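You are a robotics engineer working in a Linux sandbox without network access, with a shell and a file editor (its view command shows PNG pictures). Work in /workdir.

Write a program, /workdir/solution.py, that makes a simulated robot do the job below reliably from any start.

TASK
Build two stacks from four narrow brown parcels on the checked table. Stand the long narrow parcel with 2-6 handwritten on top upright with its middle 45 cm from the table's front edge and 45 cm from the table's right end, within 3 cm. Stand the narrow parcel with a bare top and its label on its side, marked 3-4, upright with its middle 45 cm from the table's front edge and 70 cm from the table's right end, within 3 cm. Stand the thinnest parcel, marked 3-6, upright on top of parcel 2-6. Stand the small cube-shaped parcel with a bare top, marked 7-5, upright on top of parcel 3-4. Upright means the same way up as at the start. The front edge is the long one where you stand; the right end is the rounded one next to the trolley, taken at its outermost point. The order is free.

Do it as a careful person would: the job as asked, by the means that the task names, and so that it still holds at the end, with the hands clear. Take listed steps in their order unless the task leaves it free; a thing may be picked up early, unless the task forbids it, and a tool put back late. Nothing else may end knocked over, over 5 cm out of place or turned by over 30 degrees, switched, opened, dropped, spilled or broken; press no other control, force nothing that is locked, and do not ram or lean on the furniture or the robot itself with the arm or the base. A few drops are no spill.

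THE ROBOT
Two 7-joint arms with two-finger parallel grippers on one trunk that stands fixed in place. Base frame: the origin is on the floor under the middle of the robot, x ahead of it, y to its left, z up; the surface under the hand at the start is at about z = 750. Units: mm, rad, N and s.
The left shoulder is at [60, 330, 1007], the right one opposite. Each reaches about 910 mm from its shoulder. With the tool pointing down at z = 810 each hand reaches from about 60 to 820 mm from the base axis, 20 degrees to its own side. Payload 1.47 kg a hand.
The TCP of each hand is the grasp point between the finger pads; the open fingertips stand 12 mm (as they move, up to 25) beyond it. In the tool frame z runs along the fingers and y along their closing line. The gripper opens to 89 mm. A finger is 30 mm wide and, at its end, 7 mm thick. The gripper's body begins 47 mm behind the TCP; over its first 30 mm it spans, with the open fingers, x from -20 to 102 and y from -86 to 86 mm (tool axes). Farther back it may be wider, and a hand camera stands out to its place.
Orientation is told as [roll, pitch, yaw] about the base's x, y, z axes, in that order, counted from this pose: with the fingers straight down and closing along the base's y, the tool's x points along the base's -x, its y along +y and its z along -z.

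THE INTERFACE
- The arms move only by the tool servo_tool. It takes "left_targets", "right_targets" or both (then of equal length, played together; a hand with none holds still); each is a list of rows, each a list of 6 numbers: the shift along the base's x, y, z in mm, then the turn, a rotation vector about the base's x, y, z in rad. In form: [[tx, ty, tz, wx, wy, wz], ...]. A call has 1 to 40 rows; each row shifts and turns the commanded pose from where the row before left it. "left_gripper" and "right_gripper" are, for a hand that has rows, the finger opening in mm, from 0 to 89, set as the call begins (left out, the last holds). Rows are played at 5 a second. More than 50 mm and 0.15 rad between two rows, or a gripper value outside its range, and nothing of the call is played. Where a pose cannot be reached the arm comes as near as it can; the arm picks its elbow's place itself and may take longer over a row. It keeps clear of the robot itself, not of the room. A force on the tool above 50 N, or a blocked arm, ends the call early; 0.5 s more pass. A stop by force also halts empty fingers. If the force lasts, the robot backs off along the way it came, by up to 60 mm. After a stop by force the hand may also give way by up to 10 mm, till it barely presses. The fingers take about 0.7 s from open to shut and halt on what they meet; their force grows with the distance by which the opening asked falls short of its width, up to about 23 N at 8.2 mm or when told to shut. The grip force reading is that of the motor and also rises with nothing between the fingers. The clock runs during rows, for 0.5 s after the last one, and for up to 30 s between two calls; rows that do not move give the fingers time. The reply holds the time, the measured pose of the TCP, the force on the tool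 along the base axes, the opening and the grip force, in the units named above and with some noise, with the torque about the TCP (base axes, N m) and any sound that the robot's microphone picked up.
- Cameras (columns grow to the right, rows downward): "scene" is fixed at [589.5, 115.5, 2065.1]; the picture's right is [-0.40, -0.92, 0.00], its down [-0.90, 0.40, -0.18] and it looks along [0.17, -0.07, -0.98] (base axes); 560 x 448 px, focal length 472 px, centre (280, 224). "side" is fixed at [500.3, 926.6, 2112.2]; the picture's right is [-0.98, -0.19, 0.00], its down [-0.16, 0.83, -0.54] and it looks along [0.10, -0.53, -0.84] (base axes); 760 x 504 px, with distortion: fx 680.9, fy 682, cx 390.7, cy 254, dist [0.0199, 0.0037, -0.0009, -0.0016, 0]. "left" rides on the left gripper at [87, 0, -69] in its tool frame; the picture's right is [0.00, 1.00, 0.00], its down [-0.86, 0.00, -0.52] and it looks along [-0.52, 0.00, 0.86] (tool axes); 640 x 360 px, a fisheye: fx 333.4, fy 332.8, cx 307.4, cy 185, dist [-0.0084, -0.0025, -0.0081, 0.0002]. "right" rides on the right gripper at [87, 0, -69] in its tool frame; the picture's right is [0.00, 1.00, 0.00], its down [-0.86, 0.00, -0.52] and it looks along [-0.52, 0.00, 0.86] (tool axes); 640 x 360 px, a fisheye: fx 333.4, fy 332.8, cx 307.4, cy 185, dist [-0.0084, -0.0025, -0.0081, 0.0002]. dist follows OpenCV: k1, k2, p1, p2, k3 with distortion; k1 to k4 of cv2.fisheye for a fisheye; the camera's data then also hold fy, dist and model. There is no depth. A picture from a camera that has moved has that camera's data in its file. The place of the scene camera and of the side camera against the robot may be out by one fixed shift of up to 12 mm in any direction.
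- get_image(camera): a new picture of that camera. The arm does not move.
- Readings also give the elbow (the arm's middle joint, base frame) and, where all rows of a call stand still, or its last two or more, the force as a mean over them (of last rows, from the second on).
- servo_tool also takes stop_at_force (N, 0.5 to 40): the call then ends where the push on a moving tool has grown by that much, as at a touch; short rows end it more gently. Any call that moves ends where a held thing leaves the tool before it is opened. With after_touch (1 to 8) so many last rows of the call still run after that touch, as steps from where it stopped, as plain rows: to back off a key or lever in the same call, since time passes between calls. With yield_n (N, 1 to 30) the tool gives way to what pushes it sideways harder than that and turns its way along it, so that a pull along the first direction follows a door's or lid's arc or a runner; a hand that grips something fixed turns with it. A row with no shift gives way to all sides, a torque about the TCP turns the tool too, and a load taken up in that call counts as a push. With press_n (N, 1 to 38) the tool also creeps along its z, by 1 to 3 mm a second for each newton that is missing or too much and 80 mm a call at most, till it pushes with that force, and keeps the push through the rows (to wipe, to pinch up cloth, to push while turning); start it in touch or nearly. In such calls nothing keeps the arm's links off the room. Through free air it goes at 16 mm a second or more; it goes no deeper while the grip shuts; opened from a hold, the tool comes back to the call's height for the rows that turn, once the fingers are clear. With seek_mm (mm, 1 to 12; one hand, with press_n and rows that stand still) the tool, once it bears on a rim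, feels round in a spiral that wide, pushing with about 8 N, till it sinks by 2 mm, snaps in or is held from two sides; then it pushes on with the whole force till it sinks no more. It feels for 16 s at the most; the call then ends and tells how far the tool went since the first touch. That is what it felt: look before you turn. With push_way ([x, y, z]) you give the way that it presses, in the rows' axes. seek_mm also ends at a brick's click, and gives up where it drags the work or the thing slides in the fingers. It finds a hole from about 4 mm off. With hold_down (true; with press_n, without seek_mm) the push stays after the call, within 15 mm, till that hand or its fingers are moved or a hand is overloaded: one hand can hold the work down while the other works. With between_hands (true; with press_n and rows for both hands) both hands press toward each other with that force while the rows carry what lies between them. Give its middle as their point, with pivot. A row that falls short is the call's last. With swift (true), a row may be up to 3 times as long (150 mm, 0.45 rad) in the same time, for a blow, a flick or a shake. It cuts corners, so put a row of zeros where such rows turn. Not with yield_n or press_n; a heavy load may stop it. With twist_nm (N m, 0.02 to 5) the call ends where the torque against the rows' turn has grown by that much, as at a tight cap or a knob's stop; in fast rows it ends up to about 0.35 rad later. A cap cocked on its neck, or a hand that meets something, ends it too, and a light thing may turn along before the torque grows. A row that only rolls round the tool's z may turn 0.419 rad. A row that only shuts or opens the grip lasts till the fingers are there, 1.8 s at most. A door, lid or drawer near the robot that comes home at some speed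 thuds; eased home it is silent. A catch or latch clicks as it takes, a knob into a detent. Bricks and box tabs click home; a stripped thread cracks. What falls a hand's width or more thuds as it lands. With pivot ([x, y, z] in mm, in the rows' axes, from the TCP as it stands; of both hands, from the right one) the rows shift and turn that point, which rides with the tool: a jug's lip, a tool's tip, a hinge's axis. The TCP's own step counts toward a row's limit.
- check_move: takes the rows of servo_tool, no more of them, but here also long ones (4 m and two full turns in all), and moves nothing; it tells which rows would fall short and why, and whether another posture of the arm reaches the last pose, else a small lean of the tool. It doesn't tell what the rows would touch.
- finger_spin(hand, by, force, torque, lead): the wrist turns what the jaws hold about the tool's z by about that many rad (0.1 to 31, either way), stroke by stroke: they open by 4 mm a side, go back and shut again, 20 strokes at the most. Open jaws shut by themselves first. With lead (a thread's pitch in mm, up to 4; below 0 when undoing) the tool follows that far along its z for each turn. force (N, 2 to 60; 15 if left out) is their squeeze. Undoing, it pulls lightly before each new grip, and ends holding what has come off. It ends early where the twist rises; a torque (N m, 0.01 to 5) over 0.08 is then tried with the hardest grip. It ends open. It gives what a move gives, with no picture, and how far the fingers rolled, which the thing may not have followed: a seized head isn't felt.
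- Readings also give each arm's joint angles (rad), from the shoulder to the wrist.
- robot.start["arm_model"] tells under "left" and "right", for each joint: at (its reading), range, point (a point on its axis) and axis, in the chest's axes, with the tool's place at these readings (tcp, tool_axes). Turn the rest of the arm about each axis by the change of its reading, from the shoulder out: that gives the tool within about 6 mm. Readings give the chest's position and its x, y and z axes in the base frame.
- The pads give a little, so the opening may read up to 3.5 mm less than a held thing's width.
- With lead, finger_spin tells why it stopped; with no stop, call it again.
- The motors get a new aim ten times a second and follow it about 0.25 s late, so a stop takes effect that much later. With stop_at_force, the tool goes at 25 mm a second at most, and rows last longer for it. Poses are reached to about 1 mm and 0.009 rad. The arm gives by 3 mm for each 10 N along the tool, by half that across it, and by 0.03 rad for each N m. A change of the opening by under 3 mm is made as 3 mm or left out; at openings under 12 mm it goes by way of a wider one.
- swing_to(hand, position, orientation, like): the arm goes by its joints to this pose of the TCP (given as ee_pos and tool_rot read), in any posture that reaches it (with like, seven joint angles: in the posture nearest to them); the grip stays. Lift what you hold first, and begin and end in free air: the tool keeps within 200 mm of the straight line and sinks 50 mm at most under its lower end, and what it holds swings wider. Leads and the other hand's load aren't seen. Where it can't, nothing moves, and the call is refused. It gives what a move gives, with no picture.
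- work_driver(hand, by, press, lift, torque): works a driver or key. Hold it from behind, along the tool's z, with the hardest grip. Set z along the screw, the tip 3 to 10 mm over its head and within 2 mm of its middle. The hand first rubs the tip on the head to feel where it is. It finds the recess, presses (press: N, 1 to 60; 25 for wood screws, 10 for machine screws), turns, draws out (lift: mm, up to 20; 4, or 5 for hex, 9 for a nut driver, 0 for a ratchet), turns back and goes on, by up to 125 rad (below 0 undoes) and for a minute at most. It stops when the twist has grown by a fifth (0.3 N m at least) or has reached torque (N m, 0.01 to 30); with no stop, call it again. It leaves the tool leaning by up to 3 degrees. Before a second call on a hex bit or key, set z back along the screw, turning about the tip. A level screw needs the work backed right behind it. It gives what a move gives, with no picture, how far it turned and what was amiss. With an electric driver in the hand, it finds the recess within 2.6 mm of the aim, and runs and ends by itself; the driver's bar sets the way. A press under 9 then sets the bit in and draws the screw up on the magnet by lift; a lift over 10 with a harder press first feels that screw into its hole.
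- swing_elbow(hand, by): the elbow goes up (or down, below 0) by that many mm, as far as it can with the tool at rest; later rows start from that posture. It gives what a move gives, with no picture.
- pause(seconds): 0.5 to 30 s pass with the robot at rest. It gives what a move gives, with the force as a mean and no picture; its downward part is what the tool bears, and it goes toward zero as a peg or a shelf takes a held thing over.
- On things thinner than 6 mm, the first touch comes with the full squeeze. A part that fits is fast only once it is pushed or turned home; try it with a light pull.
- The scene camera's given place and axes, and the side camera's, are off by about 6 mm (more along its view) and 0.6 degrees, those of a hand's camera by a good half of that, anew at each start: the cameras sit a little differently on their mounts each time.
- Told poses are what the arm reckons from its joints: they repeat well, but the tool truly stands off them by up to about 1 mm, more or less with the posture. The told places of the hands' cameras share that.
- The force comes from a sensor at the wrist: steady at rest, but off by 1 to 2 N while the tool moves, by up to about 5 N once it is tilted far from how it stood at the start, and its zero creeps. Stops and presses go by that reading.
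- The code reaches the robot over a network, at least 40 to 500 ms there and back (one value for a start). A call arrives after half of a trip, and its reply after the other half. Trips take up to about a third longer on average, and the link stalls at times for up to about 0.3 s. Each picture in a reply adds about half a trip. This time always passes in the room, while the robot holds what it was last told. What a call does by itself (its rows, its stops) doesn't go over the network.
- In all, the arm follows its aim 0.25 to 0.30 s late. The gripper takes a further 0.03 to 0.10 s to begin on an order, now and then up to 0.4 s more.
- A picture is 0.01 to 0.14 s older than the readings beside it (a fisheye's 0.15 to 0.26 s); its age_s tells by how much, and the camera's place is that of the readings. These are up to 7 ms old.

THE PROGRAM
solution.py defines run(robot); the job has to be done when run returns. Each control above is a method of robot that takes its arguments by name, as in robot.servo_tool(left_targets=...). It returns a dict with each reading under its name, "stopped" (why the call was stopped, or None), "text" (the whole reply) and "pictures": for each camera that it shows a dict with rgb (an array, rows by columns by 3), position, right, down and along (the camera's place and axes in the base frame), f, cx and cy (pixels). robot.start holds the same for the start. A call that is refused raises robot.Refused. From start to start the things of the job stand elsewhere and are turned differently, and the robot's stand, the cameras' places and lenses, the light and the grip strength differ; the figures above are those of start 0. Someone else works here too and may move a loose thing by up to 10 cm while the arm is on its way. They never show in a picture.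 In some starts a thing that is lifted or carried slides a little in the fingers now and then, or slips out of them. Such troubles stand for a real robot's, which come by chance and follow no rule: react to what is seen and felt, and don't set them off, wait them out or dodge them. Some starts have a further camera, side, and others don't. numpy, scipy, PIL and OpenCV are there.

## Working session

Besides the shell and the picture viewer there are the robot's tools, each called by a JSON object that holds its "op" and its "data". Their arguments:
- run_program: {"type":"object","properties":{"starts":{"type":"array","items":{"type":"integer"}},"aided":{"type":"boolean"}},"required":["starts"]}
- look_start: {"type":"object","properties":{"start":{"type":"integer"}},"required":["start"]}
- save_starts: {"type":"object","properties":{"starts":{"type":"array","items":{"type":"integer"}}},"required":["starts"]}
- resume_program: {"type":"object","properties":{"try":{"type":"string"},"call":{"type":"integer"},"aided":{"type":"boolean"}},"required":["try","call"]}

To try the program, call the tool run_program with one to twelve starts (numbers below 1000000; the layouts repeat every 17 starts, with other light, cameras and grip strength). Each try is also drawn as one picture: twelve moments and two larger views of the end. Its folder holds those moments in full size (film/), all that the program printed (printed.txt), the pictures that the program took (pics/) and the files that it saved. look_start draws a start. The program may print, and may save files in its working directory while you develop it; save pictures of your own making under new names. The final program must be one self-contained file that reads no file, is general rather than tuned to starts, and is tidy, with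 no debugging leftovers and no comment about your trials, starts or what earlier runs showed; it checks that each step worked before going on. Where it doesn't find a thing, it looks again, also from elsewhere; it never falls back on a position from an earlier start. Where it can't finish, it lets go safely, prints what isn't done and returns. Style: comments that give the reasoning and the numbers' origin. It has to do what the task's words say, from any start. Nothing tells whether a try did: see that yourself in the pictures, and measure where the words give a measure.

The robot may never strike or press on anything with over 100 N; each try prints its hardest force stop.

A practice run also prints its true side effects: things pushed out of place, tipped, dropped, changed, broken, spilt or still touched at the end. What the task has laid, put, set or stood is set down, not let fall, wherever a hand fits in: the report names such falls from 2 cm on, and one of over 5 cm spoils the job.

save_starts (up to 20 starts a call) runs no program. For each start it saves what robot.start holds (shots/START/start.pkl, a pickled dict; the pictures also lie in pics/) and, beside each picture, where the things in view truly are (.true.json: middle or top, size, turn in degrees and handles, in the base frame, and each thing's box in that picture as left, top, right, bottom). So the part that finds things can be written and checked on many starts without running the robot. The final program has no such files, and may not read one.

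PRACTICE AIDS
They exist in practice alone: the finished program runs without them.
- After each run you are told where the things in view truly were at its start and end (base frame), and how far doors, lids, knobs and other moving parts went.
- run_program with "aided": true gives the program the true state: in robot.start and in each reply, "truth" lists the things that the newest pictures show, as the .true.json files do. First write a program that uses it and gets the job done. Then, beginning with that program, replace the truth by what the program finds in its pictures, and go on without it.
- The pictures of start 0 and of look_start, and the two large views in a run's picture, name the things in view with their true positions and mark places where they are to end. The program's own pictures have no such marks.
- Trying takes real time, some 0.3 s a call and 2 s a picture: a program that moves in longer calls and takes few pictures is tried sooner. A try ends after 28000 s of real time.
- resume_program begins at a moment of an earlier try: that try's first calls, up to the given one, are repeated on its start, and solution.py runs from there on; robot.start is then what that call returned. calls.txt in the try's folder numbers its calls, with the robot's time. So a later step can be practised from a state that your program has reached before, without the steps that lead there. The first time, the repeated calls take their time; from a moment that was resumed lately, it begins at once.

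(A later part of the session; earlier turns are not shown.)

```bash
        """For boxes at many (x, y, z, yaw): the contrast summed along the outline, and its length."""
        half = np.array(size) / 2
        turn = turn_z(poses[:, 3])
        middle = poses[:, :3] + [0, 0, half[2]]
        rays = EDGE_POINTS * half - np.einsum("ni,nij->nj", self.position - middle, turn)[:, None]
        # An edge belongs to the outline where just one of its two faces is turned to the camera.
        facing = np.einsum("nki,kfi->nkf", rays, EDGE_FACES) < 0
        n, k = np.nonzero(facing[..., 0] != facing[..., 1])
        outward = np.cross(rays[n, k], EDGE_ALONG[k])
        across, far = np.linalg.norm(outward, axis=1), np.linalg.norm(rays[n, k], axis=1)
        outward *= (np.sign((outward * EDGE_POINTS[k]).sum(1)) / across * blur * far / self.focal[0])[:, None]
        local = EDGE_POINTS[k] * half + np.array([-outward, outward])
        pixels = self.project(np.einsum("nij,snj->sni", turn[n], local) + middle[n])
        weight = sample(mask, pixels).min(0) * (EDGE_ALONG[k] @ half) * across / far ** 2
        inside, outside = sample(self.soft[blur], pixels)
        return np.bincount(n, weight * (inside - outside), len(poses)), np.bincount(n, weight, len(poses))


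def outline_fit(size, poses, views, masks, blur):
    """Mean contrast across the outlines: about 1.5 for cardboard on the cloth, 0 for nothing."""
    contrast, length = np.sum([v.outline(size, poses, blur, m) for v, m in zip(views, masks)], 0)
    return contrast / (length + 0.2)


def refine(box, views, others=(), free=(1, 1, 0, 1)):
    """Move a box until its outline lies on the parcel's; `free` says which of x, y, z, yaw may change."""
    masks = [view.clear_of(others) for view in views]
    pose = [box.x, box.y, box.z, box.yaw]
    for blur, halvings in ((10, 1), (5, 1), (3, 2)):
        steps = np.array([1, 1, 1, 0.015]) * free * blur / 2
        pose, fit = climb(lambda poses: outline_fit(box.size, poses, views, masks, blur), pose, steps, halvings)
    return Box(box.size, *pose, fit)


def bare_share(box, views):
    """The share of a box's top that shows cardboard rather than a label."""
    top = box.points([(u, v, 1) for u in np.linspace(-0.7, 0.7, 9) for v in np.linspace(-0.6, 0.6, 5)])
    values = np.concatenate([view.read(view.card, top) for view in views])
    return np.nansum(values) / max(np.isfinite(values).sum(), 1)


def footprints(views, z, height):
    """Cells of GRID over which no view sees cloth at any level from z up to that height."""
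    solid = np.full(GRID.shape[:2], np.nan, np.float32)
    for view, level in itertools.product(views, (8, height / 2, height - 8)):
        solid = np.fmin(solid, 1 - view.read(view.backdrop, GRID + [0, 0, z + level - TABLE_Z]))
    return np.nan_to_num(solid, nan=0.4)


def candidates(views, size, z, allowed, count):
    """The likeliest places for a box of this size that stands at height z, each refined."""
    solid = footprints(views, z, size[2])
    span = int(np.hypot(*size[:2]) / 2 / CELL) + 5
    cells = np.stack(np.meshgrid(*[np.arange(-span, span + 1) * CELL] * 2, indexing="ij"), -1)
    yaws = np.radians(np.arange(0, 180, 7.5))
    scores = []
    for yaw in yaws:
        # A footprint is solid inside, with cloth in a ring around it.
        beyond = (np.abs(cells @ turn_z(yaw)[:2, :2]) - np.array(size[:2]) / 2).max(-1)
        inside, ring = ramp(beyond, 0, -CELL), ramp(beyond, 0, CELL) * (beyond < 18)
        scores.append(cv2.filter2D(solid, -1, inside / inside.sum() - ring / ring.sum()))
    best, turn = np.where(allowed, np.max(scores, 0), 0), np.argmax(scores, 0)
    found = []
    while len(found) < count and best.max() > 0.35:
        cell = np.unravel_index(np.argmax(best), best.shape)
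        found.append(refine(Box(size, *GRID[cell][:2], z, yaws[turn[cell]]), views))
        best[np.linalg.norm(GRID - GRID[cell], axis=-1) < 70] = 0
    return found


def find_parcels(views, table):
    """The parcels that stand upright on the table or on their base, by name."""
    # The front part of the table, as far back as the stacks; the stock stands behind it.
    front = table.holds(GRID[..., :2], 20) & (table.to_local(GRID[..., :2])[..., 0] < FROM_FRONT + 100)
    on_table = {name: candidates(views, size, TABLE_Z, front, 4) for name, size in SIZES.items()}

    def top_matches(name, box):
        return (bare_share(box, views) < 0.5) == (name in LABEL_ON_TOP)

    # Each base is explained alone or with its load, and each load alone; the best fits go first.
    options = [{name: box} for name in SIZES for box in on_table[name] if top_matches(name, box)]
    for load, base in STANDS_ON.items():
        for below in sorted(on_table[base], key=lambda box: -box.fit)[:2]:
            over = np.linalg.norm(GRID[..., :2] - below.xy, axis=-1) < 60
            for above in candidates(views, SIZES[load], below.top, over, 1):
                above = refine(above, views, [below])
                if above.fit > GOOD_FIT and top_matches(load, above):
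                    options.append({base: refine(below, views, [above]), load: above})
    found = {}
    for option in sorted(options, key=lambda option: -sum(box.fit for box in option.values())):
        if all(name not in found and box.gap(other) > -8 for name, box in option.items() for other in found.values()):
            found.update(option)
    for name in found:
        found[name] = refine(found[name], views, [box for other, box in found.items() if other != name])
    return {name: box for name, box in found.items() if box.fit > GOOD_FIT}


def find_clutter(views, parcels):
    """Points that are taken up by things other than the parcels of the job."""
    masks = [view.clear_of([replace(box, size=tuple(np.add(box.size, 12))) for box in parcels]) for view in views]
    standing = np.ones(GRID.shape[:2], bool)
    points = [[[0, 0, -1000]]]
    for level in range(20, 200, 20):
        cells = GRID + [0, 0, level]
        cloth = np.array([v.read(v.green * (1 - v.blue), cells, m) for v, m in zip(views, masks)])
        colour = np.array([v.read(v.card + v.blue, cells, m) for v, m in zip(views, masks)])
        standing &= (np.isfinite(cloth).sum(0) >= 2) & ~(cloth > 0.5).any(0)
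        solid = (standing & (colour > 0.5).any(0)).astype(np.uint8)
        points.append(cells[cv2.morphologyEx(solid, cv2.MORPH_OPEN, np.ones((3, 3), np.uint8)) > 0])
    return np.concatenate(points)


def cloth_edge(views, curve, inward, starts, steps):
    """Fit curve(parameters) to where the green cloth ends; the cloth lies towards `inward`."""
    def contrast(rows, band):
        depths = np.linspace(0.15, 1, 6)[:, None] * band * inward
        line = np.array([curve(*row) for row in rows])[:, :, None]
        step = np.array([v.read(v.green, line + depths) - v.read(v.green, line - depths) for v in views])
        return np.nansum(step, (0, 2, 3)) / (np.isfinite(step).sum((0, 2, 3)) + 60)

    # The first band is two checks wide, so that the checks' own borders cancel.
    best = starts[np.argmax(contrast(starts, 70))]
    for band in (40, 15, 6):
        best, fit = climb(lambda rows: contrast(rows, band), best, np.array(steps) * band / 4, 2)
    return best, fit


def find_table(views):
    """Measure the front edge and the right end, seen from above so that the skirt is hidden."""
    ys = np.arange(-300, 450, 10.0)
    (front, slope), front_fit = cloth_edge(
        views, lambda x, slope: np.c_[x + slope * ys, ys, np.full(ys.shape, TABLE_Z)], np.array([1, 0, 0]),
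        np.array([(x, 0) for x in range(200, 600, 10)]), (1, 0.003))
    # Near its outermost point the round end is a parabola; its radius is about a metre.
    xs = front + np.arange(200, 700, 8.0)
    (end, middle, _), end_fit = cloth_edge(
        views, lambda y, x, bend: np.c_[xs, y + bend * (xs - x) ** 2, np.full(xs.shape, TABLE_Z)], np.array([0, 1, 0]),
        np.array([(y, front + 490, 5e-4) for y in range(-800, -300, 10)]), (1, 4, 1e-5))
    if min(front_fit, end_fit) < 0.4:
        return None
    yaw = -np.arctan(slope)
    back = turn_z(yaw)[:2, 0]
    outermost = np.array([middle, end])
    return Table(outermost - back * ((outermost - [front, 0]) @ back), yaw)


# ----------------------------------------------------------------------------- moving
#
# A pose is (x, y, z, heading, lean).  The fingers lean from straight down towards the
# heading and close across it; the camera is on the side they lean to.

def tool_axes(poses):
    c, s = np.cos(poses[..., 4]), np.sin(poses[..., 4])
    m = np.zeros(c.shape + (3, 3))
    m[..., 0, 0], m[..., 0, 2], m[..., 1, 1], m[..., 2, 0], m[..., 2, 2] = c, s, -1, s, -c
    return turn_z(poses[..., 3]) @ m


def in_reach(hand, poses):
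    """Whether the arm is neither stretched nor folded up at these poses.

    By the arm model the wrist lies 247 mm behind the TCP and 76 mm off the tool's axis,
    and upper arm and forearm together are 653 mm long.
    """
    ahead = tool_axes(poses)[..., 2]
    arm = poses[..., :3] - 247 * ahead - SHOULDERS[hand]
    span = np.hypot((arm * ahead).sum(-1), np.linalg.norm(np.cross(arm, ahead), axis=-1) - 76)
    return (span > 215) & (span < 643)


def raised(pose, by):
    return pose + [0, 0, by, 0, 0]


def between(a, b, step):
    """Poses after a, up to b, that are `step` mm or as many 1/250 rad apart."""
    count = np.ceil(max(np.linalg.norm(b[:3] - a[:3]), 250 * np.linalg.norm(b[3:] - a[3:]), 1e-6) / step)
    return np.linspace(a, b, int(count) + 1)[1:]


def track(poses, step):
    return np.vstack([poses[:1]] + [between(a, b, step) for a, b in zip(poses, poses[1:])])


def hand_points(opening):
    """Points on the outside of the fingers, the knuckles and the body, in the tool's frame."""
    finger = [(x, opening / 2 + y, z) for x in (-16, 0, 16)
              for y, z in ((8, 13), (10, -10), (17, -29), (30, -42))]
    body = [(x, y, z) for x, z in ((-20, -47), (20, -47), (60, -47), (102, -47), (-30, -77), (-45, -120), (-45, -160))
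            for y in (0, 22, 43, 65, 86)]
    half = np.array(finger + body, float)
    return np.vstack([half, half * [1, -1, 1]])


class Trouble(Exception):
    """A step didn't work as planned; the message says what was seen or felt."""


class Arms:
    """Turns poses into servo rows and keeps the latest readings."""

    def __init__(self, robot):
        self.robot = robot
        self.reply = robot.start
        # Rows count from the commanded pose, which the readings only follow to about 1 mm.
        self.aim = {hand: self.frame(hand) for hand in SIDE}

    def frame(self, hand):
        turn = Rotation.from_euler("xyz", self.reply[hand + "_tool_rot"]).as_matrix()
        return np.array(self.reply[hand + "_ee_pos"], float), turn @ TOOL_AT_ZERO

    def pose(self, hand):
        tcp, axes = self.aim[hand]
        # The last joint's stop lies towards the robot, a little to the hand's own side.
        middle = -0.35 * SIDE[hand]
        heading = middle + wrap(np.arctan2(axes[0, 1], -axes[1, 1]) - middle)
        return np.r_[tcp, heading, np.arctan2(axes[2, 0], -axes[2, 2])]

    def opening(self, hand):
        return self.reply[hand + "_width"]

    def rows(self, hand, poses):
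        tcp, axes = self.aim[hand]
        places, turns = np.vstack([tcp, poses[:, :3]]), np.concatenate([[axes], tool_axes(poses)])
        spins = Rotation.from_matrix(turns[1:] @ turns[:-1].transpose(0, 2, 1)).as_rotvec()
        return np.hstack([np.diff(places, axis=0), spins]).tolist()

    def play(self, paths, **options):
        """Play equally long lists of poses, one for each hand; say why it stopped, if it did."""
        for first in range(0, len(next(iter(paths.values()))), 40):
            parts = {hand: path[first:first + 40] for hand, path in paths.items()}
            targets = {hand + "_targets": self.rows(hand, part) for hand, part in parts.items()}
            self.reply = self.robot.servo_tool(**targets, **options)
            for hand, part in parts.items():
                self.aim[hand] = self.frame(hand) if self.reply["stopped"] else (part[-1, :3], tool_axes(part[-1]))
            if self.reply["stopped"]:
                return self.reply["stopped"]
        return None

    def go(self, routes, step=35, **options):
        """Move hands through their poses in free air, `step` mm a row."""
        paths = {hand: track([self.pose(hand)] + list(route), step)[1:] for hand, route in routes.items()}
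        # A last row at rest lets the arm settle: a picture is up to 0.26 s old.
        length = max(map(len, paths.values())) + 1
        paths = {hand: np.pad(path, ((0, length - len(path)), (0, 0)), "edge") for hand, path in paths.items()}
        stopped = self.play(paths, **options)
        if stopped:
            raise Trouble(stopped)
        for hand in paths:
            if np.linalg.norm(self.frame(hand)[0] - self.aim[hand][0]) > 8:
                self.aim[hand] = self.frame(hand)
                raise Trouble(f"the {hand} hand didn't reach its pose")

    def feel(self, hand, pose, force, **options):
        """Move slowly to a pose; say whether something was touched on the way."""
        return self.play({hand: between(self.pose(hand), pose, 5)}, stop_at_force=force, **options) is not None

    def grip(self, hand, opening):
        self.play({hand: np.array([self.pose(hand)] * 3)}, **{hand + "_gripper": opening})

    def can_go(self, hand, poses):
        reply = self.robot.check_move(**{hand + "_targets": self.rows(hand, np.array(poses))})
        return "short" not in reply["text"]

    def shoot(self, hand):
        picture = self.robot.get_image(camera=hand)["pictures"][hand]
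        return Shot(picture, *self.frame(hand), self.opening(hand))


@dataclass(frozen=True)
class Grasp:
    """A hold across a parcel's width, over its middle, with the TCP `depth` below its top."""
    hand: str
    lean: float
    depth: float
    opening: float

    def pose(self, box):
        return np.array([box.x, box.y, box.top - self.depth, box.yaw, self.lean])

    def held(self, size, pose):
        return Box(size, pose[0], pose[1], pose[2] + self.depth - size[2], pose[3])


def parked(hand):
    return np.array([440, 350 * SIDE[hand], 1130, 0, 0.35])


# Where the right hand looks from; the left one mirrors it.  The first pose shows the front
# edge and the front row, the second the right end and the stacks.  The others are further tries.
LOOKOUTS = (((560, -190, 1150, 0, 0.35), (690, -230, 1150, 0, 0.70)),
            ((500, -380, 1170, 0.3, 0.45), (660, -400, 1150, 0.3, 0.70)),
            ((520, -160, 1200, -0.3, 0.50), (640, -170, 1180, -0.3, 0.75)))


class Job:
    def __init__(self, robot):
        self.arms = Arms(robot)
        self.first_shots = {hand: Shot(robot.start["pictures"][hand], *self.arms.frame(hand), self.arms.opening(hand))
                            for hand in SIDE}
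        self.calibration = {}
        self.table = None
        self.parcels = {}
        self.clutter = None

    # ---- looking

    def view(self, hand):
        return View(self.arms.shoot(hand), *self.calibration[hand])

    def survey(self):
        """Find the table and all parcels, from further places for as long as one is missing."""
        views = []
        for lookouts in LOOKOUTS:
            shots = {hand: [] for hand in SIDE}
            for pose in lookouts:
                routes = {hand: self.route(hand, np.array(pose) * [1, -SIDE[hand], 1, -SIDE[hand], 1]) for hand in SIDE}
                self.arms.go(routes, left_gripper=OPEN, right_gripper=OPEN)
                for hand in SIDE:
                    shots[hand].append(self.arms.shoot(hand))
            for hand in SIDE:
                if hand not in self.calibration:
                    self.calibration[hand] = cloth_white(shots[hand]), camera_shift([self.first_shots[hand]] + shots[hand])
                views += [View(shot, *self.calibration[hand]) for shot in shots[hand]]
            self.table = self.table or find_table(views)
            if self.table:
                self.parcels = find_parcels(views, self.table)
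                if len(self.parcels) == len(SIZES):
                    break
        clutter = find_clutter(views, self.parcels.values())
        self.clutter = cKDTree(clutter)

    def others(self, name):
        return [box for other, box in self.parcels.items() if other != name]

    def look_at(self, hand, name, expected):
        """Measure a parcel from close by; it has to be about where it is expected."""
        seen = refine(expected, [self.view(hand)], self.others(name))
        if seen.fit < GOOD_FIT or seen.offset(expected) > 15 or abs(seen.yaw - expected.yaw) > 0.15:
            raise Trouble(f"parcel {name} isn't where it was expected")
        self.parcels[name] = seen
        return seen

    def height_in_hand(self, name, grasp):
        """How far the held parcel's top is above the TCP, by how wide it looks."""
        view = self.view(grasp.hand)
        box = grasp.held(SIZES[name], np.r_[self.arms.frame(grasp.hand)[0], self.arms.pose(grasp.hand)[3:]])
        heights = box.z + np.arange(-45.0, 12.0)
        poses = np.array([(box.x, box.y, z, box.yaw) for z in heights])
        fits = outline_fit(box.size, poses, [view], [view.clear], 10)
        seen = refine(replace(box, z=heights[np.argmax(fits)]), [view], free=(1, 1, 1, 0))
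        return grasp.depth + seen.z - box.z, seen

    # ---- planning

    def goal(self, name):
        if name in STANDS_ON:
            base = self.parcels[STANDS_ON[name]]
            return Box(SIZES[name], base.x, base.y, base.top, wrap(base.yaw, np.pi))
        place = self.table.to_base([FROM_FRONT - SKIRT_ALLOWANCE, FROM_RIGHT_END[name]])
        return Box(SIZES[name], *place, TABLE_Z, self.table.yaw)

    def is_done(self, name):
        if name not in self.parcels or STANDS_ON.get(name, name) not in self.parcels:
            return False
        box, goal = self.parcels[name], self.goal(name)
        return abs(box.z - goal.z) < 10 and box.offset(goal) < (CENTRED if name in STANDS_ON else PLACED)

    def clearance(self, name, grasp, poses, loaded):
        """The least distance from the hand, and from the parcel if it is `loaded`, to other things."""
        size = SIZES[name]
        points = np.einsum("nij,kj->nki", tool_axes(poses), hand_points(size[1] + BULGE if loaded else grasp.opening))
        if loaded:
            load = grasp.held(size, np.zeros(5)).points(WIREFRAME[WIREFRAME[:, 2] == -1])
            points = np.hstack([points, np.einsum("nij,kj->nki", turn_z(poses[:, 3]), load)])
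        points = (points + poses[:, None, :3]).reshape(-1, 3)
        to_clutter = self.clutter.query(points, distance_upper_bound=40)[0].min()
        return min([40, to_clutter] + [box.distance(points).min() - BULGE / 2 for box in self.others(name)])

    def grasps(self, name, target):
        """Grasps that reach both the parcel and the target and touch nothing else, best first."""
        box = self.parcels[name]
        for hand in sorted(SIDE, key=lambda hand: -SIDE[hand] * (box.y + target.y)):
            outward = np.arctan2(*(box.xy - SHOULDERS[hand][:2])[::-1])
            nearest = outward + wrap(box.yaw - outward, np.pi)
            for heading in (nearest, nearest - np.pi * np.sign(nearest - outward)):
                if abs(heading - outward) > 2.0:
                    continue
                start = replace(box, yaw=heading)
                for lean in np.radians([*np.arange(20, 48, 2.5), 15, 10, 5, 0]):
                    # The body's lower edge, 47 mm behind the TCP and 20 mm off the axis, stays 5 mm over the top.
                    deepest = 47 * np.cos(lean) - 20 * np.sin(lean) - 5
                    grasp = Grasp(hand, lean, deepest, OPEN)
                    ends = np.array([grasp.pose(start), grasp.pose(target)])
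                    if not in_reach(hand, np.vstack([ends, raised(ends, deepest + np.array(HOVER))])).all():
                        continue
                    for depth, opening in itertools.product((deepest, 14), (OPEN, min(OPEN, box.size[1] + 16))):
                        grasp = Grasp(hand, lean, depth, opening)
                        if self.clearance(name, grasp, np.array([grasp.pose(start), grasp.pose(target)]), False) > 4:
                            yield grasp, start
                            break

    def low_way(self, name, grasp, start, end):
        """Poses from start to end on one level that keep the load off other things, or None."""
        wanted = min(25, self.clearance(name, grasp, np.array([start]), True) - 1,
                     self.clearance(name, grasp, np.array([end]), True) - 1)
        ways = [[start, end]]
        for angle, length in itertools.product(start[3] + np.radians(range(0, 360, 30)), range(50, 351, 50)):
            corner = start + [length * np.cos(angle), length * np.sin(angle), 0, 0, 0]
            ways += [[start, corner, end], [start, corner, np.r_[corner[:3], end[3:]], end]]
        for way in sorted(ways, key=lambda way: len(track(way, 5))):
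            poses = track(way, 15)
            if (wanted > 0 and in_reach(grasp.hand, poses).all() and self.table.holds(poses[:, :2], 50).all()
                    and self.clearance(name, grasp, poses, True) >= wanted):
                return way[1:]
        return None

    def legs(self, name, grasp, box, target):
        """The carry from the lifted parcel to over the target, in legs; the hold is checked after each.

        The parcel stays low, where a slip does no harm, and climbs only right beside its base.
        """
        start, end = raised(grasp.pose(box), LIFT), raised(grasp.pose(target), LIFT)
        if abs(start[2] - end[2]) < 10 or start[2] > end[2]:
            way = self.low_way(name, grasp, start, np.r_[end[:2], start[2], end[3:]])
            if way is not None:
                return [way]
        else:
            across = turn_z(target.yaw)[:, 1]
            for side in sorted((1, -1), key=lambda side: -side * (start[:3] - end[:3]) @ across):
                for apart in range(90, 151, 10):
                    beside = np.r_[end[:3] + side * apart * across, end[3:]]
                    foot = np.r_[beside[:2], start[2], end[3:]]
                    if self.clearance(name, grasp, track([foot, beside, end], 15), True) > 18:
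                        way = self.low_way(name, grasp, start, foot)
                        if way is not None and in_reach(grasp.hand, beside):
                            return [way, [beside], [end]]
                        break
        for height in range(40, 281, 40):
            way = [raised(start, height), np.r_[end[:2], start[2] + height, end[3:]]]
            poses = track(way, 15)
            if way[1][2] >= end[2] and in_reach(grasp.hand, poses).all() and self.clearance(name, grasp, poses, True) > 22:
                return [way[:1], way[1:]]
        return None

    def plan(self, name, target):
        """A grasp and a carry that the arm can do, or None."""
        if any(target.gap(box) < 5 for box in self.others(name) if box.top > target.z + 10):
            return None
        for grasp, box in itertools.islice(self.grasps(name, target), 12):
            legs = self.legs(name, grasp, box, target)
            if legs is not None:
                approach = self.route(grasp.hand, raised(grasp.pose(box), grasp.depth + HOVER))
                poses = approach + [grasp.pose(box), raised(grasp.pose(box), LIFT)] + sum(legs, []) + [grasp.pose(target)]
                if self.arms.can_go(grasp.hand, track([self.arms.pose(grasp.hand)] + poses, 150)[1:]):
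                    return name, grasp, box, legs, target
        return None

    def above(self, hand, pose, z):
        """The pose raised to z, and drawn back along its heading as far as the reach demands."""
        for back in range(0, 300, 10):
            high = np.r_[pose[:2] - back * turn_z(pose[3])[:2, 0], max(z, pose[2]), pose[3:]]
            if in_reach(hand, high):
                return high
        return np.r_[pose[:2], max(z, pose[2]), pose[3:]]

    def route(self, hand, pose):
        """The way of an empty hand: up, over everything on the table, and down."""
        z = max([TABLE_Z + 170] + [box.top for box in self.parcels.values()]) + 70
        return [self.above(hand, self.arms.pose(hand), z), self.above(hand, pose, z), pose]

    def spare_places(self, name):
        """Free places on the table, clear of the goals, nearest to the parcel first."""
        box = self.parcels[name]
        keep_off = self.others(name) + [self.goal(base) for base in FROM_RIGHT_END]
        spots = [Box(box.size, *self.table.to_base(local), TABLE_Z, self.table.yaw)
                 for local in itertools.product(range(180, 421, 40), range(200, 901, 50))]
        for spot in sorted(spots, key=box.offset):
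            if (spot.offset(box) > 30 and all(spot.gap(other) > 55 for other in keep_off)
                    and self.clutter.query(spot.points(WIREFRAME))[0].min() > 55):
                yield spot

    def plan_aside(self, name):
        plans = (self.plan(name, spot) for spot in itertools.islice(self.spare_places(name), 4))
        return next(filter(None, plans), None)

    def next_plan(self):
        """The next move: a base to its goal, a load onto its base, or else something out of the way."""
        due = [base for base in FROM_RIGHT_END if base in self.parcels and not self.is_done(base)]
        due += [load for load, base in STANDS_ON.items()
                if load in self.parcels and self.is_done(base) and not self.is_done(load)]
        for name in due:
            riders = [load for load, base in STANDS_ON.items()
                      if base == name and load in self.parcels and self.parcels[load].z > TABLE_Z + 10]
            plan = self.plan_aside(riders[0]) if riders else self.plan(name, self.goal(name))
            if plan:
                return plan
        for name in due:
            near = [other for other, box in self.parcels.items() if other != name and not self.is_done(other)
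                    and min(box.gap(self.parcels[name]), box.gap(self.goal(name))) < 55]
            plan = next(filter(None, map(self.plan_aside, near + [name])), None)
            if plan:
                return plan
        return None

    # ---- acting

    def take(self, name, grasp, box):
        """Aim from just above the parcel until two looks agree, then feel down and grip."""
        hand = grasp.hand
        idle = next(other for other in SIDE if other != hand)
        self.arms.go({idle: self.route(idle, parked(idle)),
                      hand: self.route(hand, raised(grasp.pose(box), grasp.depth + HOVER))})
        for _ in range(4):
            aimed, box = box, self.look_at(hand, name, box)
            if box.offset(aimed) < 3 and abs(box.yaw - aimed.yaw) < 0.03:
                break
            self.arms.go({hand: [raised(grasp.pose(box), grasp.depth + HOVER)]}, 10)
        else:
            raise Trouble(f"parcel {name} doesn't keep still")
        # The fingertips reach up to 20 mm below the TCP.
        self.arms.play({hand: between(self.arms.pose(hand), raised(grasp.pose(box), grasp.depth + 32), 10)},
                       **{hand + "_gripper": grasp.opening})
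        if self.arms.feel(hand, grasp.pose(box), 5):
            raise Trouble(f"the fingers touched something on their way down to parcel {name}")
        self.arms.grip(hand, 0)
        self.check_hold(name, hand)
        return box

    def check_hold(self, name, hand):
        if abs(self.arms.opening(hand) - SIZES[name][1] - BULGE / 2) > 6:
            raise Trouble(f"parcel {name} isn't between the fingers")

    def carry(self, name, grasp, box, legs):
        """Carry the parcel along the legs; returns the grasp as it is at the end, and whether it arrived."""
        hand = grasp.hand
        first, seen = self.height_in_hand(name, grasp)
        slid = 0.0
        self.arms.go({hand: [raised(grasp.pose(box), LIFT)]}, 10)
        for number, leg in enumerate([[]] + legs):
            if leg:
                self.arms.go({hand: [raised(pose, slid) for pose in leg]}, 20)
            self.check_hold(name, hand)
            height, seen = self.height_in_hand(name, grasp)
            slid = max(0.0, first - height)
            if grasp.depth - slid < 8 and number < len(legs):
                return replace(grasp, depth=grasp.depth - slid), False
        return replace(grasp, depth=grasp.depth - slid), True

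    def set_down(self, name, grasp, z):
        """Lower the parcel until it rests at height z, let go and see where it stands."""
        hand, arms = grasp.hand, self.arms
        box = replace(grasp.held(SIZES[name], arms.pose(hand)), z=z)
        rest = grasp.pose(box)
        if arms.pose(hand)[2] > rest[2] + 45:
            arms.go({hand: [raised(rest, 30)]}, 15)
        touched = arms.feel(hand, raised(rest, -12), 4)
        self.check_hold(name, hand)
        arms.grip(hand, grasp.opening)
        arms.go({hand: [self.above(hand, arms.pose(hand), box.top + 90)]}, 20)
        arms.grip(hand, OPEN) if grasp.opening < OPEN else None
        self.look_at(hand, name, box)

    def move(self, name, grasp, box, legs, target):
        box = self.take(name, grasp, box)
        grasp, arrived = self.carry(name, grasp, box, legs)
        self.set_down(name, grasp, target.z if arrived else box.z)

    def recover(self):
        for hand in SIDE:
            if self.arms.opening(hand) < OPEN - 3:
                self.arms.grip(hand, OPEN)

    def run(self):
        self.survey()
        surveyed = True
        for _ in range(20):
            plan = self.next_plan()
            if plan is None:
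                if surveyed:
                    break
                self.survey()
                surveyed = True
                continue
            try:
                self.move(*plan)
                surveyed = False
            except Trouble as trouble:
                print(f"Looking again: {trouble}")
                self.recover()
                self.survey()
                surveyed = True
        self.arms.go({hand: self.route(hand, parked(hand)) for hand in SIDE})
        left = [name for name in SIZES if not self.is_done(name)]
        print("Not done: " + ", ".join(left) if left else "Both stacks stand.")


def run(robot):
    Job(robot).run()
E
cat > dev/debug.py <<'E'


# ======================= development only =======================
import pickle as _pickle, time as _time, traceback as _tb
_LOG=[]; _TXT=[]
def _d(*a): _TXT.append(' '.join(str(x) for x in a))
def _b(b): return f"({b.x:.1f},{b.y:.1f},{b.z:.1f},{np.degrees(b.yaw):.1f} f{b.fit:.2f} h{b.size[2]:.0f})"
_NOM={'2-6':(170,70,120),'3-4':(149,79,120),'3-6':(122,48,120),'7-5':(94,81,90)}
_TR={}
def _note(r):
    for t in r.get('truth') or []:
        for k,v in _NOM.items():
            if t['name']=='parcel' and sorted(t['size'])==sorted(v): _TR[k]=t
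def _t(n):
    t=_TR.get(n)
    return f"true {t['centre'][:2]} z{t['foot_top_z'][0]} yaw{t['yaw']} tilt{t['tilt']}" if t else ''
class _Rec:
    def __init__(s,robot): s.r=robot; s.start=robot.start; _LOG.append(('start',{},robot.start)); _note(robot.start); s.Refused=robot.Refused
    def __getattr__(s,n):
        f=getattr(s.r,n)
        def call(**kw):
            r=f(**kw); _LOG.append((n,kw,r)); _note(r)
            if n=='servo_tool':
                hs=[h for h in('left','right') if h+'_targets' in kw]
                _d(f"  #{len(_LOG)-1} {r['clock']:.1f}",*[f"{h[0]} n{len(kw[h+'_targets'])} {r[h+'_ee_pos']} F{r[h+'_force']} w{r[h+'_width']}" for h in hs],(r['stopped'] or '')[:90],*[f'{k}={v}' for k,v in r.items() if 'sound' in k or 'heard' in k])
            if n=='check_move' and 'short' in r['text']: _d('  CHECK',r['text'][:200])
            return r
        return call
def _wrap(cls,name,after):
    f=getattr(cls,name)
    def g(self,*a,**k):
        t=_time.process_time()
        try: r=f(self,*a,**k)
        except Trouble as e: _d('TROUBLE in',name,e); raise
        after(self,a,r,_time.process_time()-t); return r
    setattr(cls,name,g)
def _sv(s,a,r,t):
    _d(f'SURVEY cpu{t:.1f}',s.table,'clutter',s.clutter.n if s.clutter else None,{h:c[1].round(1) for h,c in s.calibration.items()})
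    for n in SIZES: _d('   ',n,_b(s.parcels[n]) if n in s.parcels else None,_t(n))
_wrap(Job,'survey',_sv)
_wrap(Job,'look_at',lambda s,a,r,t:_d('LOOK',a[1],_b(r),_t(a[1])))
_wrap(Job,'height_in_hand',lambda s,a,r,t:_d('INHAND',a[0],f'{r[0]:.1f}',_b(r[1]),_t(a[0])))
_wrap(Job,'next_plan',lambda s,a,r,t:_d(f'PLAN cpu{t:.1f}',r and (r[0],r[1].hand,f'lean{np.degrees(r[1].lean):.0f} d{r[1].depth:.0f} o{r[1].opening}',_b(r[2]),[[np.round(p[:4],1).tolist() for p in l] for l in r[3]],_b(r[4]))))
_run=run
def run(robot):
    try: _run(_Rec(robot))
    except Exception: _d(_tb.format_exc()); raise
    finally:
        _pickle.dump(_LOG,open('log.pkl','wb')); open('debug.txt','w').write('\n'.join(_TXT)+'\n')
E
cat dev/core.py dev/debug.py > solution.py; python3 -c "import solution"
```

```text
(no output)
```

{"op": "run_program", "data": {"starts": [2], "aided": true}}

```text
start 2: the program ran to its end; ended at 25 s after 19 calls; force stops 0; side effects: none; picture: runs/007_start2/film.png
truly, at the start (base frame, mm): parcel middle [527.0, -69.0, 810.0], turned -90.0 degrees; sorting table top [910.0, 60.0, 750.0], turned -90.0 degrees; parcel middle [506.0, 214.0, 810.0], turned -90.0 degrees; parcel middle [512.0, -201.0, 810.0], turned 171.0 degrees; parcel middle [496.0, 370.0, 795.0], turned 131.0 degrees
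truly, at the end (base frame, mm): parcel middle [527.0, -69.0, 810.0], turned -90.0 degrees; sorting table top [910.0, 60.0, 750.0], turned -90.0 degrees; parcel middle [506.0, 214.0, 810.0], turned -90.0 degrees; parcel middle [512.0, -201.0, 810.0], turned 171.0 degrees; parcel middle [496.0, 370.0, 795.0], turned 131.0 degrees
truly, parts that move: scanner trigger slides from 0 (shut) to 5 (open) mm: -0 at the start, -0 to -0 on the way, -0 at the end
Not done: 2-6, 3-4, 3-6, 7-5
```

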